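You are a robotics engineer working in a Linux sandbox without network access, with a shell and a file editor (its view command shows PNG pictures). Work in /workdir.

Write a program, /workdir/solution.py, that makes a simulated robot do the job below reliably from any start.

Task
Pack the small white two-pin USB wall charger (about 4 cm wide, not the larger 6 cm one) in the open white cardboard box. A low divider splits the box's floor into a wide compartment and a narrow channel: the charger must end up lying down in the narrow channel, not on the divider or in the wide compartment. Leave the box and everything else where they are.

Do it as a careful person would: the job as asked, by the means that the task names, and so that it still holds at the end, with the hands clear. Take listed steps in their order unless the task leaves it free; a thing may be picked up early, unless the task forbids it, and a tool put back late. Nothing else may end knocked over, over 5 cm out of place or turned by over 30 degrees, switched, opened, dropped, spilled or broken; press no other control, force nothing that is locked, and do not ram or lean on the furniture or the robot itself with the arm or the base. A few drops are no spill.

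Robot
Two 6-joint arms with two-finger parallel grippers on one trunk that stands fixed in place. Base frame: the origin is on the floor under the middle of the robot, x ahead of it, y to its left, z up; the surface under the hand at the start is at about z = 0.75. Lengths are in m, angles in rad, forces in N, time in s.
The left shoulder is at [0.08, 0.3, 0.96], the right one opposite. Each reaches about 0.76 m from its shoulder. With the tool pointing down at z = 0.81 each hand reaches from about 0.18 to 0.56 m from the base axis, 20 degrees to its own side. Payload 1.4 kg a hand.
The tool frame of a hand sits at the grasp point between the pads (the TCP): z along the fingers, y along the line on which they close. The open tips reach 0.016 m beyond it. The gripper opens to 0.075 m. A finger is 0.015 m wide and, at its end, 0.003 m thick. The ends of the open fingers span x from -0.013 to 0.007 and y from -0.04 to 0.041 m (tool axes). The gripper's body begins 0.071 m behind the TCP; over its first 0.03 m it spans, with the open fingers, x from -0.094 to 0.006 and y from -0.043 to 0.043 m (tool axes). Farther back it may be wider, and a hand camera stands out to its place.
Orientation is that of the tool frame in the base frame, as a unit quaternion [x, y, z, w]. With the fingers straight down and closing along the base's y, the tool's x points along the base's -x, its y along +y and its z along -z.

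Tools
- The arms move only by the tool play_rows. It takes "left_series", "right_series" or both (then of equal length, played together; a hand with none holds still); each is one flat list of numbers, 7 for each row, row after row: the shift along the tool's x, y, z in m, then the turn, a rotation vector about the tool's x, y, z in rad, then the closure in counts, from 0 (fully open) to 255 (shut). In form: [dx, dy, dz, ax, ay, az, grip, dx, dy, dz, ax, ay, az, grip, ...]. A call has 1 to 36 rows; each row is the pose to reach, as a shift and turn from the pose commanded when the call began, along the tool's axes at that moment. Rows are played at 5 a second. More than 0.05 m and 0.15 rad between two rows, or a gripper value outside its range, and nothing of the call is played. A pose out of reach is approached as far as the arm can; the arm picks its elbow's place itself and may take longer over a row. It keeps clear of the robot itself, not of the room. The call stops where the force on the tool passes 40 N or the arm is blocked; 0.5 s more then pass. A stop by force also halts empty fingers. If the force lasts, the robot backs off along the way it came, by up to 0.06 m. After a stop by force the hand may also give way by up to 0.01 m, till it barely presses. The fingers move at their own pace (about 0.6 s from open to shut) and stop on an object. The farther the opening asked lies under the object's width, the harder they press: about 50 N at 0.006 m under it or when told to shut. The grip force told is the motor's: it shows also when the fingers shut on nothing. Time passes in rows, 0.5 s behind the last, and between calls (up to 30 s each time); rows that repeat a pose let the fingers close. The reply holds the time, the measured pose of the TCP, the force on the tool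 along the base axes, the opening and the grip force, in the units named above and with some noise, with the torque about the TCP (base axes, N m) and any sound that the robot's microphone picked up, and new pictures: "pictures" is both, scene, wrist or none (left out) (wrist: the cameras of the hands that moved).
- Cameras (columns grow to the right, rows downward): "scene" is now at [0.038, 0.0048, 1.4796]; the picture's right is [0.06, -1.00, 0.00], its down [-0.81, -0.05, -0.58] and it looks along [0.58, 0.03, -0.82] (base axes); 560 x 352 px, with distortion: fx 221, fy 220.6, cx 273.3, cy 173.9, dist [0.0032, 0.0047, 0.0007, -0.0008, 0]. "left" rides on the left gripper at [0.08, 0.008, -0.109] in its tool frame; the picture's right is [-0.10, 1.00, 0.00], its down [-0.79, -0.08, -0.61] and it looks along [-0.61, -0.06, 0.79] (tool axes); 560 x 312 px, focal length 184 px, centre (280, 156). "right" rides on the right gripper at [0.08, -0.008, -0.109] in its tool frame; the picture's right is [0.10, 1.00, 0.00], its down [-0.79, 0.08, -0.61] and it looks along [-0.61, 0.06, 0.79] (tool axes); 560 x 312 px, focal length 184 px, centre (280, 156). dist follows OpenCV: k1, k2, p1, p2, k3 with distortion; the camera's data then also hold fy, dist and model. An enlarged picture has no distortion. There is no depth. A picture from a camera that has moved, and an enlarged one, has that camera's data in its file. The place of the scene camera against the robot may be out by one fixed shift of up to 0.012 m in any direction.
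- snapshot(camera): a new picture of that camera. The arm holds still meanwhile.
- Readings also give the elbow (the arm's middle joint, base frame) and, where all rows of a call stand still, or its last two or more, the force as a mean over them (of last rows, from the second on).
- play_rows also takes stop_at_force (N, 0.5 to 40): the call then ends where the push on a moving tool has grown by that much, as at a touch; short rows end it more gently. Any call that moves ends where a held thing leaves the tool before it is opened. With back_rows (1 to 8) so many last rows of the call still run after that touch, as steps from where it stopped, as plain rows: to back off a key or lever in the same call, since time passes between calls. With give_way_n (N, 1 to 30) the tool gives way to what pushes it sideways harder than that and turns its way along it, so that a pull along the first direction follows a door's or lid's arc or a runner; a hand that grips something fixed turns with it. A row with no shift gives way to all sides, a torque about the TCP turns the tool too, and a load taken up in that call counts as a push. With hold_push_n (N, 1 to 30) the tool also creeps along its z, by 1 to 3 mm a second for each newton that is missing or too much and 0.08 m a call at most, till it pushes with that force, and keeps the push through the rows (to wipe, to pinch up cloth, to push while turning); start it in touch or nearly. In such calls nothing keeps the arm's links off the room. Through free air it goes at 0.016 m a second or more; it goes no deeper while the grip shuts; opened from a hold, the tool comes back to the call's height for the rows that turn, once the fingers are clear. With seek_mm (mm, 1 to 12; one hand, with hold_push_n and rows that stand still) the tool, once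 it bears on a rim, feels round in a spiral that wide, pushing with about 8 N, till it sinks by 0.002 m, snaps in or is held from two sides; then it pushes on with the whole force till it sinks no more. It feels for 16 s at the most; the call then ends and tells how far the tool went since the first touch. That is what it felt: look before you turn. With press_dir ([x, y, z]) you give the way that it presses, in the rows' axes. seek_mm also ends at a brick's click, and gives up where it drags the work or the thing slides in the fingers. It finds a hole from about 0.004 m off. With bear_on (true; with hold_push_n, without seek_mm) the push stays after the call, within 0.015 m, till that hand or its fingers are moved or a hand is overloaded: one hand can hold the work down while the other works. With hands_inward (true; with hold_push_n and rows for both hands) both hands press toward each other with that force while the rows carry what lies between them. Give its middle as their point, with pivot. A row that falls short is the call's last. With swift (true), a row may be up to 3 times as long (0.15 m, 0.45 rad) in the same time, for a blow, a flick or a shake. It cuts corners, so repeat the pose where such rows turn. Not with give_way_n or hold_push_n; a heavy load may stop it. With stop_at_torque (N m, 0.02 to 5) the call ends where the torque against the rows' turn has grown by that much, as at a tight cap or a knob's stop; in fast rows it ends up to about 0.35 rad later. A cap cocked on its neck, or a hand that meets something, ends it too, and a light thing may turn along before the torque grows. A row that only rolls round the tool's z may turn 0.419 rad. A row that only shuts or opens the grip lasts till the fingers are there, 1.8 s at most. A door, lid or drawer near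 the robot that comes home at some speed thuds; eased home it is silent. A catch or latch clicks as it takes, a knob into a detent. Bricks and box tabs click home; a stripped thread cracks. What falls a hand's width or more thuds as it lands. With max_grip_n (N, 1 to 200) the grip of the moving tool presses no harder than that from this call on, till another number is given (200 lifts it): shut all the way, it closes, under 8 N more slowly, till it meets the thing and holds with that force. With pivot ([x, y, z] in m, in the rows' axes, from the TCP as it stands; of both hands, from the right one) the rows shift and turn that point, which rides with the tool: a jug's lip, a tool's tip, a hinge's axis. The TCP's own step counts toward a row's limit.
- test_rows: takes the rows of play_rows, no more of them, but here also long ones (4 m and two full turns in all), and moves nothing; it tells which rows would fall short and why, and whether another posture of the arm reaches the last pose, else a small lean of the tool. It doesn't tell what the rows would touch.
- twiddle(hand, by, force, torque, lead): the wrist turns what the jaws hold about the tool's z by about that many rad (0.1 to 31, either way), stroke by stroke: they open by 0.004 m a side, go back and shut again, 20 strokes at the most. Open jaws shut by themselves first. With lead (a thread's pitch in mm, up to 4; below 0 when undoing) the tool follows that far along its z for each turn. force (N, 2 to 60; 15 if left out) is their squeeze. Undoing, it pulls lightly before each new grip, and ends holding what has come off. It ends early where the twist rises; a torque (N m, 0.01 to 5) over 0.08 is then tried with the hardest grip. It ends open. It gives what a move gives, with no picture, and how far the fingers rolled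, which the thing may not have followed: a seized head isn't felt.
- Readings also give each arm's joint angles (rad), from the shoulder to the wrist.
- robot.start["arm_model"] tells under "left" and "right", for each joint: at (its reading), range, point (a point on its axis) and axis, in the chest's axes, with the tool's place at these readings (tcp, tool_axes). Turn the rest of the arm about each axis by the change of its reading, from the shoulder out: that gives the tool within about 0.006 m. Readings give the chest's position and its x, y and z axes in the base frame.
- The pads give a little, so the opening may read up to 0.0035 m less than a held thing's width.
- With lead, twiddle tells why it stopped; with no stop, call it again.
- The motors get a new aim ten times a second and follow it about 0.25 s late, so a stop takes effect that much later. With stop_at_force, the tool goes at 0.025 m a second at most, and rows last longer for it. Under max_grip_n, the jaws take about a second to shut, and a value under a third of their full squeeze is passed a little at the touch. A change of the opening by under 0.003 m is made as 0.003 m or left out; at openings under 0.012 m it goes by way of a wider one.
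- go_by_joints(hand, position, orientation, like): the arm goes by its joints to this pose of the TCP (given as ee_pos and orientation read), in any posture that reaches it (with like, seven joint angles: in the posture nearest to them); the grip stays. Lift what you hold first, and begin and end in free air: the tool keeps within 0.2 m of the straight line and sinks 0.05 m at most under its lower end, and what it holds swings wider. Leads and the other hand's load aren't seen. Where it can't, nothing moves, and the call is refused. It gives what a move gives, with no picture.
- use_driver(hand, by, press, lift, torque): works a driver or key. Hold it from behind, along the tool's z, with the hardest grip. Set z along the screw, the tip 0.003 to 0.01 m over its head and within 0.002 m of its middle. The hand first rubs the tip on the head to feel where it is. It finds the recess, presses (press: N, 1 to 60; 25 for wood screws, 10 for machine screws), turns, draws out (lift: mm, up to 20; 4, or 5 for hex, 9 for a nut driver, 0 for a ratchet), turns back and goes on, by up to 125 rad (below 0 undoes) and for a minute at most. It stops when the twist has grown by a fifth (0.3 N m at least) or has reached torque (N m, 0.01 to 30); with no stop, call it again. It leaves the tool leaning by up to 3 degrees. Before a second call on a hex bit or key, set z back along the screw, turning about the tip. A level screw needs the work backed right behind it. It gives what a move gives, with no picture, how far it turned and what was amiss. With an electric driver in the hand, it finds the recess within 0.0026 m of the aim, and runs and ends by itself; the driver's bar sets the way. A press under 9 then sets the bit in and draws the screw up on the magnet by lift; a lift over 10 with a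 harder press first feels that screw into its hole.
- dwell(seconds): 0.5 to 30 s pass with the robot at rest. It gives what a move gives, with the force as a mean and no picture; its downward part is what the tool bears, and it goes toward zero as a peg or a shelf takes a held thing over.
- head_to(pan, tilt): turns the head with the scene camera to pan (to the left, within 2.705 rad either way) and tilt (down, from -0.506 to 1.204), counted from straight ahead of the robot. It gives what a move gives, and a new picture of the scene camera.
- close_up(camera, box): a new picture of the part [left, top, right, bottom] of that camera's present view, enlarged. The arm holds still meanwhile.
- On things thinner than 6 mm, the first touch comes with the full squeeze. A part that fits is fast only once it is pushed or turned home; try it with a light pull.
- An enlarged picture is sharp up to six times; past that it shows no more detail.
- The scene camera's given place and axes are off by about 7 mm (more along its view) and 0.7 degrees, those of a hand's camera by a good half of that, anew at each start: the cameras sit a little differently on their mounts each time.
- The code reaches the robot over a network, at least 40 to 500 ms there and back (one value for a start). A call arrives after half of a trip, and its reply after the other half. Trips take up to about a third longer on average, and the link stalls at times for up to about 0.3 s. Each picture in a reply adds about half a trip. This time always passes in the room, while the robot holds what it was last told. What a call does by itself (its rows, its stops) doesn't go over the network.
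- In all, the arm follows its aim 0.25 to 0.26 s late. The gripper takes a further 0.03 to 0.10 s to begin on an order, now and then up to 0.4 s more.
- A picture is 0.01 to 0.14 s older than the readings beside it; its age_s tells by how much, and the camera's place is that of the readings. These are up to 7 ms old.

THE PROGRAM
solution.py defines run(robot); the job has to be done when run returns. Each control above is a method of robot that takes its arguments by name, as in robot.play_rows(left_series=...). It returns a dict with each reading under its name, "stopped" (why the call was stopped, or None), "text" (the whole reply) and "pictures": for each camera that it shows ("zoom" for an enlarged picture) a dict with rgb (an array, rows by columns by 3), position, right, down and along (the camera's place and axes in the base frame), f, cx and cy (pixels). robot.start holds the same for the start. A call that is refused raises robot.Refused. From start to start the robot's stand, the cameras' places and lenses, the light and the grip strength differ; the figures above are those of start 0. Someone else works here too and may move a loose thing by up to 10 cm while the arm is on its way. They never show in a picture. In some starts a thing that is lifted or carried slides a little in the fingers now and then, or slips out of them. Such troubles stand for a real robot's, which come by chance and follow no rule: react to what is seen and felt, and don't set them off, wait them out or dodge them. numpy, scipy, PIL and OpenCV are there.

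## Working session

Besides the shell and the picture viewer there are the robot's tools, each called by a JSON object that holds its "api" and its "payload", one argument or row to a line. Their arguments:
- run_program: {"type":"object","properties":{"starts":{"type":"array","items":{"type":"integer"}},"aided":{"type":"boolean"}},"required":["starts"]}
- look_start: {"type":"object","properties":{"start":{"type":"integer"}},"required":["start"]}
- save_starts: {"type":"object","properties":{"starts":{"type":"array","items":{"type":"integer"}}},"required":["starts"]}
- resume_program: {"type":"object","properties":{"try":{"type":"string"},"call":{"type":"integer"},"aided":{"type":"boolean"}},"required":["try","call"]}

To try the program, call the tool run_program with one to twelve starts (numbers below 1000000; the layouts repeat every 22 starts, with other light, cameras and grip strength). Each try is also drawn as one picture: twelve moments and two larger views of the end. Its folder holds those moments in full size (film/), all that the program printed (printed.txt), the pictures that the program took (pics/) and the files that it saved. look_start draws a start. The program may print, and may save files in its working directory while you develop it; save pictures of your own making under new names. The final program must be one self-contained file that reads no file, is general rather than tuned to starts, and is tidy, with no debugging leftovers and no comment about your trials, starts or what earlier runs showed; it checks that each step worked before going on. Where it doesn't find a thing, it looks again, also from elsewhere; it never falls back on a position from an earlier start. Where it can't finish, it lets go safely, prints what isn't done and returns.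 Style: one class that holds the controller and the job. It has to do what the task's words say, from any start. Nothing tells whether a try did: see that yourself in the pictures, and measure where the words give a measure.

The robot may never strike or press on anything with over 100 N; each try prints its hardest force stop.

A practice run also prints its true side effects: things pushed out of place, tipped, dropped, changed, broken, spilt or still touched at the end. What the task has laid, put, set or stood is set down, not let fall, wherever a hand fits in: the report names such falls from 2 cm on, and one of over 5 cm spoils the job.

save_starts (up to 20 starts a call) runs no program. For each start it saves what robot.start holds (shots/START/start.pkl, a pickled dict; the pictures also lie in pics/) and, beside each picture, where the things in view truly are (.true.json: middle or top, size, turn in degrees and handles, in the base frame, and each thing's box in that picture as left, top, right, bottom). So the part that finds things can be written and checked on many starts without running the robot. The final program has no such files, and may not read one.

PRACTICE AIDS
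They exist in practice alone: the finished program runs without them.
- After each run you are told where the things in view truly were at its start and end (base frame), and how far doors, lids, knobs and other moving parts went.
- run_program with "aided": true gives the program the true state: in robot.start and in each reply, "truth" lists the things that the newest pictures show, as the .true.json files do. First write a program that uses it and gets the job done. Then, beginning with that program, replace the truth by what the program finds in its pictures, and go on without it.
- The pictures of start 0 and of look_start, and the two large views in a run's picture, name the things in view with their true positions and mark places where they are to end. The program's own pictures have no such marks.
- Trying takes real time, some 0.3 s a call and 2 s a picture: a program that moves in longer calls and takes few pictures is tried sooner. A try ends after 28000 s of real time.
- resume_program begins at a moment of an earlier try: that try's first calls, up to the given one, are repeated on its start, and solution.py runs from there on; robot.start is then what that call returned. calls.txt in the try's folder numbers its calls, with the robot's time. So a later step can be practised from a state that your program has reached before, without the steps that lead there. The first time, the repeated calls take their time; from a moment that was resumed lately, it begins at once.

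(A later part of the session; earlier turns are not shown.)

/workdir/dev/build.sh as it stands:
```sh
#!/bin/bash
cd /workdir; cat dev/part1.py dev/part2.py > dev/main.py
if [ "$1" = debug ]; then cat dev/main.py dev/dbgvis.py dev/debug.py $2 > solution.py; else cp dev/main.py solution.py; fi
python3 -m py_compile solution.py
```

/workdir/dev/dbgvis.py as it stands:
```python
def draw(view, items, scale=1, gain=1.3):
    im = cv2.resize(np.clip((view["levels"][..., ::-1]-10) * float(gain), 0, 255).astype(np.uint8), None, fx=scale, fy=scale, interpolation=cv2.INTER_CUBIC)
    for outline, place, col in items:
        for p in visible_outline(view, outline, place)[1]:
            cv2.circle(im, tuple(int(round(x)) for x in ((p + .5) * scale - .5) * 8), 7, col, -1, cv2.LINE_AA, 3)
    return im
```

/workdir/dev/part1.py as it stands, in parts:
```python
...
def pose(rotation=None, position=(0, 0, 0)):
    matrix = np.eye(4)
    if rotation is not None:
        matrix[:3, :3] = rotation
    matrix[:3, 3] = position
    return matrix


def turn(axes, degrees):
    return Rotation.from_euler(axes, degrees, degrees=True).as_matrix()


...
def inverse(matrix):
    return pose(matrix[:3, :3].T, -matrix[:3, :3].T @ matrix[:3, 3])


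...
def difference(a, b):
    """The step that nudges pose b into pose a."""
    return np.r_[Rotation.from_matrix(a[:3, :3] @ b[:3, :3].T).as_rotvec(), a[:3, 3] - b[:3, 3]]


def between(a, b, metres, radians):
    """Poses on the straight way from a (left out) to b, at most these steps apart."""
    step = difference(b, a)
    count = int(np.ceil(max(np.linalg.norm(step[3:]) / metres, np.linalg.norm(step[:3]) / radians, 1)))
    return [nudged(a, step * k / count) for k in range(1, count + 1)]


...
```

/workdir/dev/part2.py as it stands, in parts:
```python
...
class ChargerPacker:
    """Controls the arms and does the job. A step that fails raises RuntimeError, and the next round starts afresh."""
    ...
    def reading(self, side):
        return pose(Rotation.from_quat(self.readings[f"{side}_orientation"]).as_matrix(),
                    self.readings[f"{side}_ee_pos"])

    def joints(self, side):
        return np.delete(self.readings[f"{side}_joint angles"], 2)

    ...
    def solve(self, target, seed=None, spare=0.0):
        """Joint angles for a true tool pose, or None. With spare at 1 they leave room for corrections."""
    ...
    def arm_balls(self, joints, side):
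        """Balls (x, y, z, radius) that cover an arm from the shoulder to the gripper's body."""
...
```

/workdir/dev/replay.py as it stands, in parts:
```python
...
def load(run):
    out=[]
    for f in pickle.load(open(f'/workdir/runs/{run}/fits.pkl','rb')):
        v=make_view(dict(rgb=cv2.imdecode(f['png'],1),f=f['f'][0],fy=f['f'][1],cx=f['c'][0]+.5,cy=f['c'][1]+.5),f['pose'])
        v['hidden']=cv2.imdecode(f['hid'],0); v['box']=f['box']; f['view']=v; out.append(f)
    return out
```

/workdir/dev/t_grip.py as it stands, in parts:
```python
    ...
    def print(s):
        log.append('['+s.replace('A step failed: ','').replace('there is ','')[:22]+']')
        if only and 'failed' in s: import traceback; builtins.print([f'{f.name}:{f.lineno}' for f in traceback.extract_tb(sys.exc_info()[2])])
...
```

```bash
cd /workdir && sed -n 1,420p dev/part2.py
```

```text
# ---------------------------------------------------------------- the job

class ChargerPacker:
    """Controls the arms and does the job. A step that fails raises RuntimeError, and the next round starts afresh."""

    ROUNDS = 10

    def __init__(self, robot):
        self.robot = robot
        self.readings = robot.start
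        self.scene = robot.start["pictures"]["scene"]
        self.head_fix = np.eye(4)  # corrects the scene camera's given pose
        self.homes = {side: pose(position=(-0.06, 0, 0)) @ self.reading(side) for side in SIDES}
        self.eyes = {side: self.locate_eye(side) for side in SIDES}
        self.aims = {side: self.reading(side) for side in SIDES}  # the tool poses last commanded
        self.doubt = 0.15  # the share of a move's error that is put down to not knowing that pose exactly
        self.side = "right"  # the working arm
        self.closure = 0
        self.skew = np.eye(3)  # turns the tool's orientation as read into the true one
        self.sag = 0.0  # how much lower the tool is than it is read
        self.box = None
        self.held = None  # the charger's pose in the tool frame while it is gripped
        self.free_spots = []  # where the charger has lain on the table

    def run(self):
        done = any(self.try_to(self.advance) for _ in range(self.ROUNDS))
        if done:
            print("The charger lies in the narrow channel.")
            return
        for way_to_let_go in (self.lay_on_table, self.lay_on_table, self.lower_and_release):
            if self.held is not None:
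                self.try_to(way_to_let_go)
        self.try_to(self.stand_clear)
        print("Not done: the charger was not seen lying in the narrow channel.")

    def try_to(self, step):
        try:
            return step()
        except (RuntimeError, self.robot.Refused) as trouble:
            print(f"A step failed: {trouble}")
            return False

    def advance(self):
        """Sees how things stand and takes the next steps. True once the charger is packed and the hands are clear."""
        if self.held is None:
            self.stand_clear()
        else:
            self.travel(self.overhead(self.tool, held=self.held))
        self.find_box()
        if self.held is None:
            self.use_arm(self.packing_arm())
            charger = self.find_charger()
            if self.is_packed(charger):
                self.stand_clear()
                return True
            grip = self.choose_grip(charger)
            if grip is None:
                self.drag(charger)
                return False
            self.pick(charger, grip)
        else:
            self.sight_load()
        if self.packing_turn() is None:
            self.lay_on_table()
            return False
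        return self.confirm(self.pack())

    # ------------------------------------------------------------ the arms' geometry

    def reading(self, side):
        return pose(Rotation.from_quat(self.readings[f"{side}_orientation"]).as_matrix(),
                    self.readings[f"{side}_ee_pos"])

    def joints(self, side):
        return np.delete(self.readings[f"{side}_joint angles"], 2)

    def corrected(self, reading):
        return pose(self.skew @ reading[:3, :3], reading[:3, 3] - (0, 0, self.sag))

    @property
    def tool(self):
        return self.corrected(self.reading(self.side))

    @property
    def opening(self):
        return self.readings[f"{self.side}_width"]

    @property
    def idle_side(self):
        return SIDES[self.side == SIDES[0]]

    def chain(self, joints, side):
        """The tool's pose as it would be read at these joint angles, the joints' places, and the Jacobian."""
        model = self.robot.start["arm_model"][side]
        frame = pose(np.transpose(self.readings["chest axes"]), self.readings["chest position"])
        pivots, axes = np.zeros((2, 6, 3))
        for row, k in enumerate((0, 1, 3, 4, 5, 6)):
            point, axis = np.array(model["point"][k]), np.array(model["axis"][k])
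            pivots[row], axes[row] = apply(frame, point), frame[:3, :3] @ axis
            rotation = spin(axis * (joints[row] - model["at"][k]))
            frame = frame @ pose(rotation, point - rotation @ point)
        place = pose(pure(frame[:3, :3] @ np.transpose(model["tool_axes"])), apply(frame, model["tcp"]))
        return place, pivots, np.vstack([axes.T, np.cross(axes, place[:3, 3] - pivots).T])

    def shoulder(self, side):
        return self.chain(self.joints(side), side)[1][1]

    def solve(self, target, seed=None, spare=0.0):
        """Joint angles for a true tool pose, or None. With spare at 1 they leave room for corrections."""
        wanted = pose(self.skew.T @ target[:3, :3], target[:3, 3] + (0, 0, self.sag))
        low, high = np.delete(self.robot.start["arm_model"][self.side]["range"], 2, axis=0).T
        low[2] = STRAIGHT_ELBOW + 0.03 + 0.32 * spare
        joints = np.delete(self.robot.start[f"{self.side}_joint angles"], 2) if seed is None else seed
        for _ in range(20):
            place, _, slopes = self.chain(joints, self.side)
            error = difference(wanted, place)
            step = np.linalg.solve(slopes.T @ slopes + 1e-6 * np.eye(6), slopes.T @ error)
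            free = joints + step / max(2 * np.abs(step).max(), 1)
            joints = np.clip(free, low + 0.08 * spare, high - 0.08 * spare)
            if np.abs(error).max() < 2e-4 and np.allclose(free, joints):
                return joints
        return None

    def arm_balls(self, joints, side):
        """Balls (x, y, z, radius) that cover an arm from the shoulder to the gripper's body."""
        place, pivots, _ = self.chain(joints, side)
        if side == self.side:
            place[:3, :3] = self.skew @ place[:3, :3]
        links = np.vstack([np.linspace(pivots[1], pivots[2], 7), np.linspace(pivots[2], pivots[3], 7), pivots[4:]])
        balls = np.vstack([np.column_stack([links, np.full(len(links), 0.042)]),
                           np.column_stack([apply(place, HAND_BALLS[:, :3]), HAND_BALLS[:, 3]])])
        return balls - (0, 0, self.sag, 0)

    def clearance(self, places, opening=None, held=None, spare=0.0):
        """The least room that arm, hand and load have over these tool poses; -1 if one is out of reach."""
        tips = np.vstack(finger_solids(self.opening if opening is None else opening))
        if held is not None:
            tips = np.vstack([tips, apply(held, CHARGER_POINTS[::3])])
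        idle = self.arm_balls(self.joints(self.idle_side), self.idle_side)
        joints, least = None, np.inf
        for place in places:
            joints = self.solve(place, joints, spare)
            if joints is None:
                return -1.0
            balls = np.vstack([self.arm_balls(joints, self.side), np.pad(apply(place, tips), ((0, 0), (0, 1)))])
            in_box = apply(inverse(self.box), balls[:, :3])
            low = np.minimum(distance_to(INSERTS, in_box), in_box[:, 2]) + LOW_ALLOWANCE
            other = (np.linalg.norm(balls[:, None, :3] - idle[:, :3], axis=2) - idle[:, 3]).min(1) - 0.02
            least = min(least, (np.min([distance_to(WALLS, in_box), low, other], axis=0) - balls[:, 3]).min())
        return least

    def over_box(self, point):
        return bool(np.all(np.abs(apply(inverse(self.box), point)[:2]) < (BOX_X, BOX_Y)))

    def overhead(self, place, opening=None, held=None):
        """The pose above the box's rim that has the freest straight way down to this one."""
        outward = place[:3, 3] - self.shoulder(self.side)
        inward = (self.box[:3, 3] - place[:3, 3]) * (1, 1, 0)
        aside = inward / max(np.linalg.norm(inward), 0.03) * (1 if self.over_box(place[:3, 3]) else -1)
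        rise = (0, 0, max(TABLE_Z + CRUISE - place[2, 3], 0))
        enough = min(0.015, self.clearance([place], opening, held) - 0.003)
        best, most = lifted(place, 0.06), -np.inf
        for lean, shift, way in itertools.product(range(0, 45, 5), (0.02, 0, 0.05), ((1, 0, 0), outward)):
            hinge = np.cross(way, (0, 0, 1))
            above = nudged(place, np.r_[hinge / np.linalg.norm(hinge) * np.radians(lean), rise + shift * aside])
            if self.solve(above, spare=0.8) is not None:
                room = self.clearance(between(place, above, 0.02, 0.1), opening, held)
                if room >= enough:
                    return above
                if room > most:
                    best, most = above, room
        return best

    def way_down(self, place):
        """The poses above the box's rim and most of the way down from there to this pose."""
        above = self.overhead(place, held=self.held)
        return [above, nudged(place, 0.3 * difference(above, place))]

    def swing(self, start, goal):
        """Poses between these two for which all joints turn about evenly, raised where room is short."""
        first, last = self.solve(start, self.joints(self.side)), self.solve(goal)
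        if first is not None and last is not None:
            for joints in np.linspace(first, last, 10)[1:-1]:
                place = self.corrected(self.chain(joints, self.side)[0])
                yield max((lifted(place, height) for height in (0, 0.02, 0.04, 0.07, 0.1)),
                          key=lambda raised: min(self.clearance([raised], held=self.held), 0.04))

    def is_free(self, stops):
        """Whether the way through these poses is in reach and, away from its ends, well clear of the box."""
        path = stops[:1] + [place for a, b in zip(stops, stops[1:]) for place in between(a, b, 0.02, 0.1)]
        room = np.array([self.clearance([place], held=self.held) for place in path])
        ramp = 0.004 * np.arange(-1, len(path) - 1)
        return room.min() > -0.02 and np.all(room >= np.minimum(room[0] + ramp, room[-1] + ramp[::-1]).clip(max=0.025))

    def route(self, goal):
        """The stops of a free way to a pose, over the box's rim if need be; none if there is no such way."""
        start = self.tool
        if self.is_free([start, goal]):
            return [goal]
        up, over = self.overhead(start, held=self.held), self.overhead(goal, held=self.held)
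        for crossing in ([up, goal], [start, over], [up, over], [up, *self.swing(up, over), over]):
            if self.is_free(crossing):
                return [stop for stop in crossing if stop is not start and stop is not goal] + [goal]
        return []

    # ------------------------------------------------------------ moving

    def play(self, aims, **options):
        """Commands these tool poses one after the other, with the present closure."""
        rows = [row for a, b in zip([self.aims[self.side]] + aims, aims) for row in between(a, b, 0.048, 0.135)]
        for first in range(0, len(rows), 30):
            chunk = rows[first:first + 30]
            steps = [difference(inverse(self.aims[self.side]) @ row, np.eye(4)) for row in chunk]
            series = [float(value) for step in steps for value in (*step[3:], *step[:3], self.closure)]
            self.readings = self.robot.play_rows(**{f"{self.side}_series": series}, **options)
            self.aims[self.side] = chunk[-1]
            lost = self.held is not None and self.opening < 0.015
            if lost:
                self.held = None
            if self.readings["stopped"] or np.linalg.norm(difference(chunk[-1], self.reading(self.side))[3:]) > 0.03:
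                self.aims[self.side], self.doubt = self.reading(self.side), 0.8
                raise RuntimeError(f"the arm stopped ({self.readings['stopped'] or 'short of its goal'})")
            if lost:
                raise RuntimeError("the charger has left the fingers")

    def steer(self, postures):
        """Takes the joints through these angles, aiming past each by as much as friction leaves them behind."""
        steps = np.diff([self.joints(self.side), *postures], axis=0)
        self.play([self.chain(joints, self.side)[0] for joints in postures + JOINT_PLAY * (steps / 0.002).clip(-1, 1)])
        error = difference(self.reading(self.side), self.chain(postures[-1], self.side)[0])
        self.aims[self.side] = nudged(self.aims[self.side], self.doubt * error)
        self.doubt = max(self.doubt / (1 + self.doubt), 0.1)

    def move(self, stops, pace=0.034):
        """Moves the tool straight through these true poses, by at most pace a row."""
        path = [place for a, b in zip([self.tool] + stops, stops) for place in between(a, b, pace, 0.11)]
        last = difference(([self.tool] + path)[-2], path[-1])
        if np.linalg.norm(last[3:]) > 0.012:
            path.insert(-1, nudged(path[-1], 0.3 * last))
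        postures = [self.joints(self.side)]
        for place in path:
            postures.append(self.solve(place, postures[-1]))
            if postures[-1] is None:
                raise RuntimeError("a pose is out of reach")
        self.steer(postures[1:])

    def settle(self, goal):
        """Moves gently to a nearby pose. The last millimetres are made without the shoulder, which moves in jerks."""
        if np.abs(difference(goal, self.tool) / spread(3, 0.007)).max() > 1:
            self.move([goal], pace=0.012)
        scale = spread(1, 0.0005)
        for tolerance in (0.001, 0.0011, 0.0015, 0.002, 0.0028):
            error = difference(goal, self.tool)
            if np.abs(error / spread(2, tolerance)).max() < 1:
                break
            joints = self.joints(self.side)
            slopes = self.chain(joints, self.side)[2] * (1, 0, 1, 1, 1, 1)
            self.steer([joints + np.linalg.lstsq(slopes / scale[:, None], error / scale, rcond=None)[0]])

    def travel(self, goal):
        stops = self.route(goal)
        if not stops:
            raise RuntimeError("there is no free way for the hand")
        self.move(stops)

    def set_opening(self, opening):
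        self.closure = round(255 * (1 - min(opening, MAX_OPENING) / MAX_OPENING))
        self.play([self.aims[self.side]] * 2)

    def stand_clear(self):
        if np.linalg.norm(difference(self.homes[self.side], self.tool)[3:]) > 0.07:
            self.travel(self.homes[self.side])
        if self.closure and self.held is None:
            self.set_opening(MAX_OPENING)

    def use_arm(self, side):
        if side != self.side:
            self.stand_clear()
            self.side, self.skew, self.sag = side, np.eye(3), 0.0

    def packing_arm(self):
        """The arm on the wide compartment's side, from which the fingers can lean into the channel."""
        return min(SIDES, key=lambda side: apply(inverse(self.box), self.shoulder(side))[1])

    # ------------------------------------------------------------ looking

    def locate_eye(self, side):
        """A hand camera's pose in its tool frame, corrected by the outline of the fingers in its picture."""
        picture = self.robot.start["pictures"][side]
        given = inverse(self.reading(side)) @ camera_pose(picture)
        tool, share = fit_pose(make_view(picture, np.eye(4)), finger_outline(self.readings[f"{side}_width"]),
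                               inverse(given), spread(0.25, (0.003, 0.003, 0.005)), pivot=np.zeros(3))
        return inverse(tool) if share > 0.6 else given

    def view_of(self, camera, picture):
        """A picture made ready for fitting, with the robot's own parts masked."""
        if camera == "scene":
            view = make_view(picture, self.head_fix @ camera_pose(picture))
            for side in SIDES:
                hide(view, self.reading(side), finger_solids(self.readings[f"{side}_width"]))
                for *centre, radius in self.arm_balls(self.joints(side), side):
                    hide(view, pose(view["pose"][:3, :3], centre), [(radius + 0.012) * CIRCLE])
        else:
            view = make_view(picture, self.tool @ self.eyes[camera])
            hide(view, self.tool, finger_solids(self.opening) + [PALM])
        view["box"] = self.box
        return view

    def snapshot(self, camera):
        return self.view_of(camera, self.robot.snapshot(camera=camera)["pictures"][camera])

    def close_up(self, camera, centre, radius=0.06):
        """An enlarged view of the ball round this point."""
        wide = self.view_of(camera, self.scene if camera == "scene" else self.robot.start["pictures"][camera])
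        size = np.array(wide["hidden"].shape[::-1])
        depth = max(apply(inverse(wide["pose"]), centre)[2], 0.05)
        half = size / 2 * np.clip(2 * radius * wide["f"][1] / depth / size[1], 1 / 6, 1)
        middle = np.clip(project(wide, centre), half, size - half)
        frame = [int(round(value)) for value in (*(middle - half), *(middle + half))]
        return self.view_of(camera, self.robot.close_up(camera=camera, box=frame)["pictures"]["zoom"])

    def turn_head(self, pan, tilt):
        self.readings = self.robot.head_to(pan=pan, tilt=tilt)
        self.scene = self.readings["pictures"]["scene"]
        return self.view_of("scene", self.scene)

    def find_box(self):
        """Locates the box with the scene camera. That it stands level on the table corrects the camera's pose."""
        for pan, tilt in HEAD_TURNS:
            view = self.turn_head(pan, tilt)
            for guess in ([] if self.box is None else [self.box]) + rim_candidates(view):
                fits = [fit_pose(view, box_outline, guess @ pose(turn("z", yaw)), spread((1, 1, 2), 0.014))
                        for yaw in (0, 180)]
                seen, share = max(fits, key=lambda fit: fit[1])
                if share > 0.78:
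                    self.box = lifted(levelled(seen), TABLE_Z - seen[2, 3])
                    self.head_fix = self.box @ inverse(seen) @ self.head_fix
                    return
        raise RuntimeError("the box was not found")

    def search_table(self, pan, tilt):
        view = self.turn_head(pan, tilt)
        hide(view, self.box, [BOX_CORNERS], margin=1)
        for spot in [spot for spot in pale_spots(view) if self.within_reach(spot)][:3]:
            yield recognise(self.close_up("scene", spot), spot, (0,))

    def search_box(self):
        for y in (np.mean(CHANNEL_Y), 0, -np.mean(CHANNEL_Y)):
            self.travel(self.overhead(self.box @ pose(turn("xz", (180, -90)), (0, 0.8 * y, CRUISE))))
            for spot in busy_spots(self.sight_box(spread(3, 0.012)), self.box)[:2]:
                yield recognise(self.close_up(self.side, spot), spot, (FLOOR, INSERT_TOP))
        self.stand_clear()

    def find_charger(self):
        """Looks for the charger on the table ahead, then inside the box, then to either side."""
        ahead, *aside = (self.search_table(pan, tilt) for pan, tilt in HEAD_TURNS)
        for charger in itertools.chain(ahead, self.search_box(), *aside):
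            if charger is not None:
                if not self.over_box(charger[:3, 3]):
                    self.free_spots.append(charger[:2, 3])
                return resting(charger)
        raise RuntimeError("the charger was not found")

    def within_reach(self, point):
        return point[0] > 0.18 and any(np.linalg.norm(point - self.shoulder(side)) < 0.7 for side in SIDES)

    def correct_tool(self, seen, rotation, height):
        """Puts it down to the readings where a thing is seen off its known rotation and height. Gives its pose."""
        in_tool = inverse(self.tool) @ seen
        self.skew = pure(rotation @ seen[:3, :3].T @ self.skew)
        self.sag += (self.tool @ in_tool)[2, 3] - height
        return self.tool @ in_tool

    def sight_box(self, sigma):
        """Locates the box against the hand with the hand's camera, and gives that view."""
        view = self.snapshot(self.side)
        if self.held is not None:
            hide(view, self.tool @ self.held, CHARGER)
        for widening in (1, 2):
            seen, share = fit_pose(view, box_outline, self.box, sigma * widening, self.tool[:3, 3], 1200 * widening)
            if share > 0.62:
                self.box = self.correct_tool(seen, self.box[:3, :3], TABLE_Z)
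                return {**view, "pose": self.tool @ self.eyes[self.side], "box": self.box}
        raise RuntimeError("the box is not where it was")

    def sight_charger(self, guess, sigma, camera=None):
        """Locates the charger near the guess, with the hand's camera unless another is named."""
        view = self.close_up(camera or self.side, guess[:3, 3])
        near = fit_pose(view, charger_outline, guess, sigma)
        far = fit_pose(view, charger_outline, guess, sigma + spread(8, 0.006), count=3000)
        seen, share = far if evidence(view, far[0]) > evidence(view, near[0]) + 10 else near
        if share < 0.6:
            raise RuntimeError("the charger is not where it was")
        return seen

    def sight_load(self):
        self.held = inverse(self.tool) @ self.sight_charger(self.tool @ self.held, spread(4, 0.003))

    def is_packed(self, charger):
        """Whether the charger lies flat on the box's floor with its middle in the channel."""
        inside = inverse(self.box) @ charger
        x, y, z = inside[:3, 3]
        return (upright_axis(inside) == 2 and slant(inside) < LEANING and abs(x) < IN_X
                and abs(y - np.mean(CHANNEL_Y)) < 0.009 and z < FLOOR + HALF_BODY[2] + 0.005)

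    def confirm(self, charger):
        """Checks the charger's pose as the hand saw it, and that it is still there once the hand has stood clear."""
        if not self.is_packed(charger):
            raise RuntimeError("the charger does not lie flat in the channel")
        inside = inverse(self.box) @ charger
        self.stand_clear()
        self.find_box()
        seen = self.sight_charger(self.box @ inside, spread(1, 0.004), "scene")
        return np.linalg.norm(difference(seen, self.box @ inside)[3:]) < 0.012

    # ------------------------------------------------------------ handling the charger

    def room_for(self, grasp, width):
```

```bash
cd /workdir && sed -n 418,620p dev/part2.py; sed -n 208,260p dev/part1.py
```

```text
    # ------------------------------------------------------------ handling the charger

    def room_for(self, grasp, width):
        """The hand's room at this pose and on its way up from there, opened for this width."""
        opening = width + FINGER_ROOM
        room = self.clearance([grasp, lifted(grasp, 0.03)], opening, spare=0.8)
        if room > 0:
            room = min(room, self.clearance(between(grasp, self.overhead(grasp, opening), 0.02, 0.1), opening))
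        return room

    def roomiest(self, options, room):
        """The first option with ample room or else the roomiest, with a change of arms if need be; or None."""
        for side in (self.side, self.idle_side):
            self.use_arm(side)
            best = max(options, key=lambda option: min(room(option), 0.012))
            if room(best) > 0.004:
                return best
        self.use_arm(self.idle_side)
        return None

    def choose_grip(self, charger):
        """A grip from which the charger can be packed or, failing that, the roomiest one of either arm."""
        up = upright_axis(charger)
        if up == 2:
            for lean, tilt, sign in itertools.product((0, 8, -8), PACKING_TILTS, (1, -1)):
                grip = grip_pose(charger, 0, sign, tilt, lean)
                if self.room_for(charger @ grip, grip_width(grip)) > 0.011:
                    return grip
        axes = ((1, 2), (2,), (1, 0))[up]
        tilts = sorted(range(-34, 58, 7), key=lambda tilt: abs(tilt - 15))
        choices = itertools.product((0, 18, -18), (0, 12, -12, 22, -22), axes, tilts, (1, -1))
        grips = [grip_pose(charger, across, sign, tilt, lean, twist) for twist, lean, across, tilt, sign in choices
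                 if across != 0 or (twist == 0 and abs(lean) < 15 and tilt > 0)]
        return self.roomiest(grips, lambda grip: self.room_for(charger @ grip, grip_width(grip)))

    def drag(self, charger):
        """Draws the charger from the box's walls with a fingertip on its top; one that is in the open is tipped."""
        if not self.over_box(charger[:3, 3]):
            raise RuntimeError("there is no room to grip the charger")
        inside = inverse(self.box) @ charger
        x, y, _ = inside[:3, 3]
        way = np.clip((np.mean(RECESS_X) - x, np.clip(y, 0, np.mean(CHANNEL_Y)) - y, 0), -0.04, 0.04)
        if np.linalg.norm(way) < 0.009 or (upright_axis(inside) != 2 and abs(way[0]) < 0.009):
            way = np.array([0, 0.025 * np.sign(y - CHANNEL_Y[0]), 0])
        body = apply(inside, CHARGER[0])
        top = body[body[:, 2] > body[:, 2].max() - 0.003].mean(0)
        turns = [turn("yxz", (-tilt, 180 + lean, yaw))
                 for lean, tilt, yaw in itertools.product((0, 15, -15, 30, -30), (25, 10, 40, 52), range(0, 360, 30))]
        strokes = [[pose(rotation, end - rotation @ FINGER_CORNER) for end in (top, top + share * way)]
                   for share in (1, 0.5) for rotation in turns]
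        stroke = self.roomiest(strokes, lambda ends: min(self.room_for(self.box @ end, 0) for end in ends))
        if stroke is None:
            raise RuntimeError("the charger is out of the fingers' reach")
        self.set_opening(0)
        self.enter_box(stroke[0])
        start, end = (self.box @ place for place in stroke)
        self.settle(lifted(start, 0.008))
        self.move([lifted(start, -0.004), lifted(end, -0.004), lifted(end, 0.025)], pace=0.008)

    def enter_box(self, inside):
        """Lowers the hand most of the way to this pose in the box's frame, locating the box on the way."""
        self.travel(self.overhead(self.box @ inside))
        self.sight_box(spread(3, 0.012))
        self.move(self.way_down(self.box @ inside), pace=0.025)
        self.sight_box(spread(1.5, 0.005))

    def hover_over(self, charger, grip):
        """Brings the open hand to just over the charger, and gives the charger's pose as seen from there."""
        if self.over_box(charger[:3, 3]):
            inside = inverse(self.box) @ charger
            self.enter_box(inside @ grip)
            return self.sight_charger(self.box @ inside, spread(3, 0.005))
        self.travel(self.way_down(charger @ grip)[-1])
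        seen = self.sight_charger(charger, spread(3.5, 0.009))
        if slant(seen) < LEANING:
            seen = self.correct_tool(seen, levelled(seen)[:3, :3], TABLE_Z + HALF_BODY[upright_axis(seen)])
        self.box[:2, 3] += np.clip(seen[:2, 3] - charger[:2, 3], -0.02, 0.02)
        return seen

    def pick(self, charger, grip):
        """Closes in on the charger step by step, looking again at each, grips it and lifts it a little."""
        width = grip_width(grip)
        self.set_opening(width + FINGER_ROOM)
        charger = self.hover_over(charger, grip)
        if self.clearance([resting(charger) @ grip]) < 0:
            raise RuntimeError("there is no room for the chosen grip")
        for height, tolerance in ((0.02, 0.003), (0, 0.002)):
            for _ in range(4):
                self.settle(lifted(resting(charger) @ grip, height))
                charger = self.sight_charger(resting(charger), spread(1.5, 0.003))
                miss = difference(lifted(resting(charger) @ grip, height), self.tool)
                if np.linalg.norm(miss[3:]) < tolerance and abs(miss[2]) < np.radians(2.5):
                    break
            if np.linalg.norm(miss[3:]) > 2 * tolerance:
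                raise RuntimeError("the fingers did not line up with the charger")
        self.set_opening(0)
        if abs(self.opening - width) > 0.006:
            self.set_opening(width + FINGER_ROOM)
            raise RuntimeError("the fingers missed the charger")
        self.held = squared(inverse(self.tool) @ charger)
        self.move([lifted(self.tool, 0.015)], pace=0.008)
        self.sight_load()

    def release(self):
        """Opens the fingers and gives the charger's last pose in them."""
        charger, self.held = self.tool @ self.held, None
        self.set_opening(self.opening + FINGER_ROOM)
        return charger

    def laying_poses(self):
        """Tool poses that hold the charger just over the table, those that leave it flat and easy to pack first."""
        spots = np.array(self.free_spots + [np.mean([home[:2, 3] for home in self.homes.values()], axis=0)])
        room = distance_to(WALLS, apply(inverse(self.box), np.insert(spots, 2, TABLE_Z, axis=1)))
        spot = spots[room.clip(max=0.09).argmax()]
        for yaw, tilt in itertools.product((0, 30, -30, 60, -60, 90), (0, 12, 25, 38, 50)):
            for hinge, flat in itertools.product(CIRCLE if tilt else CIRCLE[:1], FLAT_TURNS):
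                rotation = spin(hinge * np.radians(tilt)) @ turn("z", yaw) @ flat
                height = TABLE_Z + 0.003 - (CHARGER_POINTS @ rotation[2]).min()
                yield pose(rotation, (*spot, height)) @ inverse(self.held)

    def lay_on_table(self):
        """Lays the held charger flat on the table, where it can be gripped anew."""
        for place in self.laying_poses():
            if place[2, 2] < -0.5 and self.room_for(place, self.opening) > 0.007 and self.route(lifted(place, 0.03)):
                break
        else:
            raise RuntimeError("there is no room to lay the charger down")
        self.travel(lifted(place, 0.03))
        self.settle(place)
        self.release()
        self.move([self.tool @ pose(position=(0, 0, -0.04))], pace=0.012)

    def lower_and_release(self):
        """Sets the held charger down on whatever is under it."""
        place = self.tool
        while self.clearance([lifted(place, -0.003)], held=self.held) > LOW_ALLOWANCE:
            place = lifted(place, -0.003)
        self.settle(place)
        self.release()

    def packing_pose(self, rotation, height, gap=LOWERING_GAP):
        """The tool pose that holds the charger at the recess, so high over the floor and so far from the divider."""
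        body = CHARGER[0] @ rotation.T
        position = (np.mean(RECESS_X), CHANNEL_Y[0] + gap - body[:, 1].min(), FLOOR + height - body[:, 2].min())
        return self.box @ pose(rotation, position) @ inverse(self.held)

    def packing_turn(self, kept=None):
        """The flattest turn of the held charger, in the box's frame, at which it can be set into the channel."""
        def room(rotation, spare):
            places = [self.packing_pose(rotation, height) for height in (0, ABOVE_INSERTS)]
            return self.clearance(places, self.opening + FINGER_ROOM, spare=spare)

        if abs(self.held[1, 0]) < 0.9:
            return None
        if kept is not None and room(kept, 0.6) > 0.007:
            return kept
        flat = max(FLAT_TURNS, key=lambda rotation: (rotation @ self.held[2, :3]) @ (0, 1, -1))
        for roll, pitch in itertools.product((0, 7, -7, 14, -14), range(0, 21, 2)):
            rotation = turn("xy", (roll, -np.sign(self.box[0, 0]) * pitch)) @ flat
            if room(rotation, 1) > 0.011:
                return rotation
        return None

    def plan_packing(self, kept=None):
        """The charger's turn, and the tool's pose that holds it just over the channel."""
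        rotation = self.packing_turn(kept)
        if rotation is None:
            raise RuntimeError("the charger sits badly in the fingers")
        return rotation, self.packing_pose(rotation, ABOVE_INSERTS)

    def pack(self):
        """Lowers the held charger into the channel, lets go and gives the pose in which it is then seen."""
        self.travel(self.way_down(self.plan_packing()[1])[0])
        self.sight_box(spread(3, 0.012))
        rotation, low = self.plan_packing()
        self.move(self.way_down(low), pace=0.025)
        for _ in range(6):
            self.sight_box(spread(1.2, 0.004))
            self.sight_load()
            rotation, low = self.plan_packing(rotation)
            miss = difference(low @ self.held, self.tool @ self.held)
            if np.abs(miss / spread(3, (0.003, 0.0017, 0.006))).max() < 1:
                break
            self.settle(low)
        else:
            raise RuntimeError("the charger did not line up with the channel")
        self.move([self.packing_pose(rotation, 0.006)], pace=0.007)
        self.sight_box(spread(1, 0.003))
        bottom = self.packing_pose(rotation, 0.0005, gap=0.0015)
        if np.linalg.norm(difference(bottom, self.tool)[3:]) > 0.014:
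            raise RuntimeError("the charger did not go down into the channel")
        self.settle(bottom)
        charger = self.release()
        self.move([lifted(self.tool, 0.02), self.way_down(low)[-1]], pace=0.012)
        self.sight_box(spread(1.5, 0.005))
        return self.sight_charger(levelled(charger), spread(3, 0.003))


def run(robot):
    ChargerPacker(robot).run()
    """The pose in the tool frame into which the closing pads turn and push the charger."""
    pads_level = pose(turn("x", 90))
    return pose((pads_level.T @ levelled(pads_level @ held))[:3, :3], held[:3, 3] * (1, 0, 1))


def resting(charger):
    """The seen pose without its slant, unless the charger clearly leans on something."""
    return levelled(charger) if slant(charger) < LEANING else charger


def distance_to(parts, points):
    """Each point's distance to the nearest of the cuboids, below zero inside one."""
    beyond = np.maximum(parts[:, 0] - points[:, None], points[:, None] - parts[:, 1])
    return (np.linalg.norm(np.maximum(beyond, 0), axis=2) + np.minimum(beyond.max(2), 0)).min(1)


def behind_box(eye, points):
    """Which points a part of the box hides from the eye, all in the box's frame."""
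    rays = (points - eye)[:, None, None, :]
    cores = BOX_PARTS + ((0.0007, 0.0007, -0.003), (-0.0007, -0.0007, -0.0007))
    cuts = (cores - eye) / np.where(np.abs(rays) < 1e-9, 1e-9, rays)
    enter, leave = cuts.min(2).max(-1), cuts.max(2).min(-1)
    return ((enter < leave) & (enter < 1) & (leave > 0)).any(1)


# ---------------------------------------------------------------- pictures

def camera_pose(picture):
    axes = np.column_stack([picture["right"], picture["down"], picture["along"]])
    return pose(pure(axes), picture["position"])


def make_view(picture, place):
    rgb, fx, fy = picture["rgb"], picture["f"], picture.get("fy", picture["f"])
    if "dist" in picture:
        lens = np.array([[fx, 0, picture["cx"]], [0, fy, picture["cy"]], [0, 0, 1]])
        rgb = cv2.undistort(rgb, lens, np.asarray(picture["dist"], float))
    levels = rgb.astype(np.float32) + 10
    log = np.log(levels)
    tones = np.dstack([log.mean(2), log[..., 2] - log[..., 0]])
    smooth = cv2.blur(tones, (1, 5))
    grain = max(np.percentile(np.linalg.norm(smooth[:, 2:] - smooth[:, :-2], axis=2), 30), 0.004)
    return {"pose": place, "f": np.array([fx, fy]), "c": np.array([picture["cx"], picture["cy"]]) - 0.5,
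            "levels": levels, "tones": tones, "grain": grain, "hidden": np.zeros(rgb.shape[:2], np.uint8), "edges": {}}


def project(view, points):
    local = (np.asarray(points) - view["pose"][:3, 3]) @ view["pose"][:3, :3]
    return local[..., :2] / np.maximum(local[..., 2:], 0.005) * view["f"] + view["c"]


def in_sight(view, pixels):
    height, width = view["hidden"].shape
```

```bash
cd /workdir && cat dev/sc_slip.py dev/debug.py dev/ed.py; cat dev/fake.py dev/t_grip.py; cat dev/t_busy.py; ls runs | tail -20
```

```text
def _setup(p):
    """stop the arm and drop the charger somewhere along the real carry path, once"""
    rng = np.random.default_rng(int(p.robot.start['pictures']['scene']['rgb'].sum()))
    def pack():
        del p.pack
        low = p.plan_packing()[1]; e = p.way_down(low)[0]
        u = rng.uniform(-2, 1)
        if u < -1: p.move([lifted(p.tool, .18 * (u + 2))])
        elif u < 0: p.travel(pose(position=(.07 * u, 0, 0)) @ e)
        else:
            p.travel(e); p.sight_box(spread(3, .012)); low = p.plan_packing()[1]; e = p.way_down(low)[0]
            p.move([e, nudged(e, .8 * u * difference(low, e))])
        _log('DROP', u); p.release(); p.set_opening(0)
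        p.play([pose(position=(-.03, 0, .03)) @ p.aims[p.side]], stop_at_force=2)
        raise RuntimeError('hook drop')
    p.pack = pack


import pickle, time as _time
np.set_printoptions(precision=1, suppress=True, linewidth=200)
_LOG = open('dbg.txt', 'w'); _N = [0]; _FITS = []; _J = []; _P = [None]; _TR = {}
def _log(*a): print(*a, file=_LOG, flush=True)
_fit = fit_pose
def _fmt(d): return '%s%s' % (np.degrees(d[:3]), d[3:] * 1e3)
def fit_pose(view, outline, guess, sigma, pivot=None, count=1200):
    place, share = _fit(view, outline, guess, sigma, pivot, count)
    name = outline.__name__[:3].strip('<')
    if 'id' not in view:
        _N[0] += 1; view['id'] = _N[0]; view['best'] = {}
    if share > view['best'].get(name, -1):
        view['best'][name] = share
        im = draw(view, [(outline, place, (0, 0, 255))]); cv2.putText(im, '%.2f' % share, (500, 16), 0, .5, (0, 255, 255))
        cv2.imwrite('fit%03d_%s.jpg' % (view['id'], name), im)
        _FITS[:] = [f for f in _FITS if (f['id'], f['name']) != (view['id'], name)]
        _FITS.append(dict(id=view['id'], name=name, png=cv2.imencode('.png', (view['levels'] - 10).astype(np.uint8))[1], hid=cv2.imencode('.png', view['hidden'])[1], pose=view['pose'], f=view['f'], c=view['c'], box=view.get('box'), guess=guess, sigma=sigma, pivot=pivot, place=place, share=share, truth=dict(_TR)))
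    if count >= 1200:
        extra = ''
        if name == 'cha':
            r = inverse(view['box']) @ place
            extra = 'inbox %s %s' % (r[:3, 3] * 1e3, Rotation.from_matrix(r[:3, :3]).as_euler('xyz', degrees=True)) + _truth()
        _log('  fit', view['id'], name, '%.2f' % share, _fmt(difference(place, guess)), extra)
    return place, share
def _truth():
    if 'small USB charger' not in _TR: return ''
    c, b = _TR['small USB charger'], _TR['white box']
    P = pose(turn('z', c['yaw'] - 90) @ turn('y', 90 - c['tilt']), c['centre']) @ pose(None, [-.0095, 0, 0])
    r = inverse(pose(turn('z', b['yaw'] + 90), np.subtract(b['centre'], (0, 0, .075)))) @ P
    return ' TRUE %s yaw %.0f tilt %d z%s' % (r[:3, 3] * 1e3, c['yaw'] - b['yaw'], c['tilt'], c['foot_top_z'])
class _Robot:
    def __init__(s, r): s.r = r; s.start = r.start; s.Refused = r.Refused; s.note(r.start)
    def note(s, o):
        for t in o.get('truth') or []: _TR[t['name']] = t
    def __getattr__(s, n):
        def f(**k):
            o = getattr(s.r, n)(**k); s.note(o)
            if n == 'play_rows':
                h = _P[0].side
                _J.append(dict(t=o['time_s'], n=len(k[h + '_series']) // 7, before=_P[0].joints(h), after=np.delete(o[h + '_joint angles'], 2), want=_W[0], F=o[h + '_contact_force'])); _W[0] = None
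                snd = [l for l in o['text'].split('\n') if 'sound' in l or 'heard' in l or 'thud' in l or 'short' in l]
                _log('t%.1f' % o['time_s'], 'rows', len(k[h + '_series']) // 7, np.array(o[h + '_ee_pos']) * 1e3, 'F', o[h + '_contact_force'], 'w', o[h + '_width'], o[h + '_finger_force'], o['stopped'] or '', snd or '')
            return o
        return f
def _wrap(name):
    f = getattr(ChargerPacker, name)
    def g(self, *a, **k):
        t = _time.process_time()
        if name not in ('move', 'settle'): _log('>', name)
        try: r = f(self, *a, **k)
        except Exception as e: _log('!!', name, repr(e)); raise
        if name == 'move': _log('    miss', _fmt(difference(self.tool, a[0][-1])))
        elif name == 'settle': _log('    settled', _fmt(difference(self.tool, a[0])))
        elif _time.process_time() - t > 4: _log('<', name, 'cpu %.1f' % (_time.process_time() - t))
        return r
    setattr(ChargerPacker, name, g)
for _n in ('move', 'settle', 'travel', 'confirm', 'pick', 'pack', 'find_box', 'find_charger', 'stand_clear', 'choose_grip', 'lay_on_table', 'drag'):
    if hasattr(ChargerPacker, _n): _wrap(_n)
_W = [None]; _st = ChargerPacker.steer
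def _steer(self, postures):
    _W[0] = (postures[-1], postures[-1] - [self.joints(self.side), *postures][-2]); return _st(self, postures)
ChargerPacker.steer = _steer
def run(robot):
    _P[0] = ChargerPacker(_Robot(robot))
    try:
        if '_setup' in globals(): _setup(_P[0])
        _P[0].run()
    finally: pickle.dump(_FITS, open('fits.pkl', 'wb')); pickle.dump(_J, open('joints.pkl', 'wb'))
class Ed:
    def __init__(s,f): s.f='/workdir/dev/'+f; s.p=open(s.f).read()
    def sub(s,old,new):
        assert s.p.count(old)==1,(s.p.count(old),old); s.p=s.p.replace(old,new); s.save()
    def cut(s,start,end,new):
        a=s.p.index(start); b=s.p.index(end,a); s.p=s.p[:a]+new+s.p[b:]; s.save()
    def save(s): open(s.f,'w').write(s.p)
A=Ed('part1.py'); B=Ed('part2.py')
exec(open('/workdir/dev/replay.py').read()); exec(open('/workdir/dev/part2.py').read())
import copy
class R: Refused=KeyError
def make(s):
    r=R(); r.start=pickle.load(open(f'/workdir/shots/{s}/start.pkl','rb')); p=ChargerPacker(r)
    p.box=pose(turn('z',-3),(.562,{0:-.15,1:-.05,2:-.1}[s],.75))
    def play(aims):
        j=p.joints(p.side)
        for a in aims:
            k=p.solve(a,j); j=j if k is None else k
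        pl=p.chain(j,p.side)[0]; h=p.side; p.aims[h]=pl
        p.readings={**p.readings,h+'_joint angles':np.insert(j,2,0),h+'_ee_pos':pl[:3,3],h+'_orientation':Rotation.from_matrix(pl[:3,:3]).as_quat(),h+'_width':max(.075*(1-p.closure/255),p.w)}
    p.play=play; p.steer=lambda js:play([p.chain(j,p.side)[0] for j in js]); p.sight_box=lambda s:None; p.sight_charger=lambda g,s,c=None:g
    return p
def reset(p):
    p.readings=p.robot.start; p.side='right'; p.held=None; p.closure=0; p.w=0; p.aims={h:p.reading(h) for h in SIDES}; p.free_spots=[np.array([.331,p.box[1,3]+.1])]
def sample(p,rng,mode):
    post=rng.choice(3,p=[.7,.2,.1]); Rm=turn('z',rng.uniform(0,360))@POSTURES[post][0]; h=POSTURES[post][1]
    while True:
        if mode=='table':
            a=rng.uniform(0,7); c=pose(Rm,(*(p.free_spots[0]+rng.uniform(.03,.1)*np.array([np.cos(a),np.sin(a)])),.75+h))
        else:
            c=p.box@pose(Rm,(rng.uniform(-.1,.1),rng.uniform(-.14,.14),h+FLOOR))
            if distance_to(INSERTS,apply(inverse(p.box)@c,CHARGER_POINTS)).min()<0:
                c=lifted(c,INSERT_TOP-FLOOR)
                if distance_to(INSERTS,((inverse(p.box)@c)[:3,3]*(1,1,0)+(0,0,.01))[None])[0]>0: continue
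        if distance_to(WALLS,apply(inverse(p.box)@c,CHARGER_POINTS)).min()>0 and len({p.over_box(x) for x in apply(c,CHARGER_POINTS)})==1: return post,c
exec(open('/workdir/dev/fake.py').read())
import builtins
P=[make(s) for s in range(3)]
mode=sys.argv[1]; rng=np.random.default_rng(int(sys.argv[2])); N=int(sys.argv[3]); only=[int(a) for a in sys.argv[4:]]
K=ChargerPacker
def fall(p,c):
    i=inverse(p.box)@c; h=HALF_BODY[upright_axis(i)]; i=levelled(i); i[2,3]=h+(FLOOR if p.over_box(c[:3,3]) else 0)
    if distance_to(INSERTS,apply(i,CHARGER_POINTS)).min()<-.001: i[2,3]=h+INSERT_TOP
    return p.box@i
for k in range(N):
    p=P[k%3]; reset(p); post,c=sample(p,rng,mode); W=[c]; log=[]
    if only and k not in only: continue
    i=inverse(p.box)@c; t=time.time()
    def pick(c,g): log.append('pick%s%d'%(p.side[0],np.abs(g[:3,1]).argmax())); p.w=grip_width(g); K.pick(p,c,g)
    def release():
        e=K.release(p); p.w=0; log.append('rel')
        W[0]=fall(p,pose(turn('z',np.degrees(np.arctan2(e[1,0],e[0,0]))),e[:3,3])); return e
    def drag(c):
        log.append('drag'+p.side[0]); K.drag(p,c); tip=apply(p.tool,FINGER_CORNER); d=tip-c[:3,3]; Rm=c[:3,:3]
        if abs(d[:2]@c[:2,2])>.015: Rm=turn('z',np.degrees(np.arctan2(c[1,0],c[0,0])))
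        W[0]=fall(p,pose(Rm,tip))
    p.pick,p.release,p.drag=pick,release,drag; p.find_box=lambda:None; p.find_charger=lambda:W[0]; p.ROUNDS=6
    def print(s):
        log.append('['+s.replace('A step failed: ','').replace('there is ','')[:22]+']')
        if only and 'failed' in s: import traceback; builtins.print([f'{f.name}:{f.lineno}' for f in traceback.extract_tb(sys.exc_info()[2])])
    p.run(); print=builtins.print
    if any('[' in l for l in log[:-1]) or 'Not' in log[-1] or only: print(k,k%3,'post',post,(i[:3,3]*1e3).round(),'yaw %.0f'%np.degrees(np.arctan2(i[1,0],i[0,0])),' '.join(log),'%.0fs'%(time.time()-t),flush=True)
print('done')
exec(open('/workdir/dev/replay.py').read())
def odd_spots(view, box, cell=0.003, B=1):
    tones, seen, places = top_view(view, lifted(box, INSERT_TOP + 0.008), BOX_Y, cell)
    seen &= np.all(np.abs(apply(inverse(box), places)[..., :2]) < (IN_X - 3*cell, IN_Y - cell), axis=-1)
    whiteness = np.ma.array(tones[..., 0] + 2 * tones[..., 1], mask=~seen)
    excess = (whiteness - np.ma.median(whiteness, axis=1, keepdims=True)).filled(0).clip(0, B[1])
    steps = (np.abs(np.gradient(cv2.blur(tones[..., 0],(1,2)), axis=1)) - .01).clip(0, .05) * seen
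    a, b = (cv2.GaussianBlur(m, (0, 0), 0.015 / cell) for m in (excess, steps))
    return [place for _, place in peaks_of((a + B[0]) * b, places, 0)]
out={B:[] for B in ((0,1),(0,.15),(.02,.15),(.1,.15),(9,1))}
for f in pickle.load(open('/tmp/busy.pkl','rb')):
    v=make_view(dict(rgb=cv2.imdecode(f['png'],1),f=f['f'][0],fy=f['f'][1],cx=f['c'][0]+.5,cy=f['c'][1]+.5),f['pose']); v['hidden']=cv2.imdecode(f['hid'],0); box=f['place']
    d=lambda S:[int(1e3*np.linalg.norm((apply(inverse(box),s)-f['rel'])[:2])) for s in S[:2]]
    for B in out:
        r=d(odd_spots(v,box,B=B)); out[B].append(r[0] if r[0]<30 else r)
for B in out: print(B,out[B])
014_start108
014_start109
014_start110
014_start111
014_start112
014_start113
014_start114
014_start115
014_start116
014_start117
014_start118
014_start119
015_start25
015_start26
015_start27
015_start28
015_start29
015_start30
015_start31
015_start32
```

```bash
cd /workdir && cat > dev/sc_body.py <<'EOF'


def run(robot):
    p = ChargerPacker(robot); rng = np.random.default_rng(0); out = []
    start = p.reading('right')
    n = 0
    while n < 260:
        R = turn('yxz', (-rng.uniform(-30, 55), 180 + rng.uniform(-25, 25), rng.uniform(0, 360)))
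        goal = pose(R, (rng.uniform(.2, .38), rng.uniform(-.3, .2), rng.uniform(.77, 1.0)))
        path = between(start, goal, .03, .11)
        if len(path) > 36: continue
        js = [p.joints('right')]
        for pl in path:
            js.append(p.solve(pl, js[-1]))
            if js[-1] is None: break
        if js[-1] is None: continue
        n += 1
        steps = [difference(inverse(start) @ row, np.eye(4)) for row in path]
        o = robot.test_rows(right_series=[float(v) for s in steps for v in (*s[3:], *s[:3], 0)])
        out.append(dict(js=js[1:], text=o['text'], balls=[p.arm_balls(j, 'right') for j in js[1:]]))
    pickle.dump(out, open('body.pkl', 'wb'))
EOF
dev/build.sh debug dev/sc_body.py
```

```text
(no output)
```

{"api": "run_program", "payload": {
  "starts": [0],
  "aided": true
}}

```text
start 0: the program ran to its end; ended at 22 s after 260 calls; force stops 0; side effects: none; picture: runs/016_start0/film.png
truly, at the start (base frame, m): small USB charger middle [0.331, -0.05, 0.761], turned -90.0 degrees; narrow box compartment top [0.567, -0.051, 0.753], turned -93.0 degrees; white box middle [0.562, -0.15, 0.825], turned -93.0 degrees; thick USB cable middle [0.67, 0.066, 0.759]; battery charger cord middle [0.771, 0.102, 0.761]
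truly, at the end (base frame, m): small USB charger middle [0.331, -0.05, 0.761], turned -90.0 degrees; narrow box compartment top [0.567, -0.051, 0.753], turned -93.0 degrees; white box middle [0.562, -0.15, 0.825], turned -93.0 degrees; thick USB cable middle [0.67, 0.066, 0.759]; battery charger cord middle [0.771, 0.102, 0.761]
```

```bash
cd /workdir && python3 - <<'EOF'
import pickle,collections,re
D=pickle.load(open('runs/016_start0/body.pkl','rb'))
c=collections.Counter(re.sub(r'[\d.]+','#',d['text'])[:260] for d in D)
for k,v in c.most_common(8): print(v,k)
for d in [d for d in D if 'body' in d['text']][:4]: print(len(d['js']),d['text'])
EOF
```

```text
236 every row is in reach
4 right hand would fall short: row # (row #: the arm would meet the robot's body; short by # m and # rad; no clear posture reaches the last pose from here; it does with the tool turned by [-#, #, #] rad about the base axes)
3 right hand would fall short: row #, #, # (row #: the arm would meet the robot's body; short by # m and # rad; no clear posture reaches the last pose from here; it does with the tool turned by [-#, #, -#] rad about the base axes)
3 right hand would fall short: row # (row #: the arm would meet the robot's body; short by # m and # rad; no clear posture reaches the last pose from here; it does with the tool turned by [-#, #, -#] rad about the base axes)
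2 right hand would fall short: row #, # (row #: the arm would meet the robot's body; short by # m and # rad; no clear posture reaches the last pose from here; it does with the tool turned by [#, #, #] rad about the base axes)
2 right hand would fall short: row #, # (row #: the arm would meet the robot's body; short by # m and # rad; no clear posture reaches the last pose from here; it does with the tool turned by [-#, #, -#] rad about the base axes)
2 right hand would fall short: row #, # (row #: the arm would meet the robot's body; short by # m and # rad; no clear posture reaches the last pose from here; it does with the tool turned by [-#, #, #] rad about the base axes)
2 right hand would fall short: row #, #, #, # (row #: the arm would meet the robot's body; short by # m and # rad; no clear posture reaches the last pose from here)
25 right hand would fall short: row 25 (row 25: the arm would meet the robot's body; short by 0.008 m and 0.052 rad; no clear posture reaches the last pose from here; it does with the tool turned by [-0.192, 0.087, 0.14] rad about the base axes)
15 right hand would fall short: row 14, 15 (row 14: the arm would meet the robot's body; short by 0.017 m and 0.035 rad; no clear posture reaches the last pose from here; it does with the tool turned by [0.052, 0.192, 0.157] rad about the base axes)
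16 right hand would fall short: row 11, 12, 13, 14, 15, 16 (row 11: the arm would meet the robot's body; short by 0.009 m and 0.017 rad; no clear posture reaches the last pose from here; it does with the tool turned by [0.087, -0.157, 0.192] rad about the base axes)
9 right hand would fall short: row 7, 8, 9 (row 7: the arm would meet the robot's body; short by 0.019 m and 0.07 rad; no clear posture reaches the last pose from here; it does with the tool turned by [-0.175, 0.035, -0.192] rad about the base axes)
```

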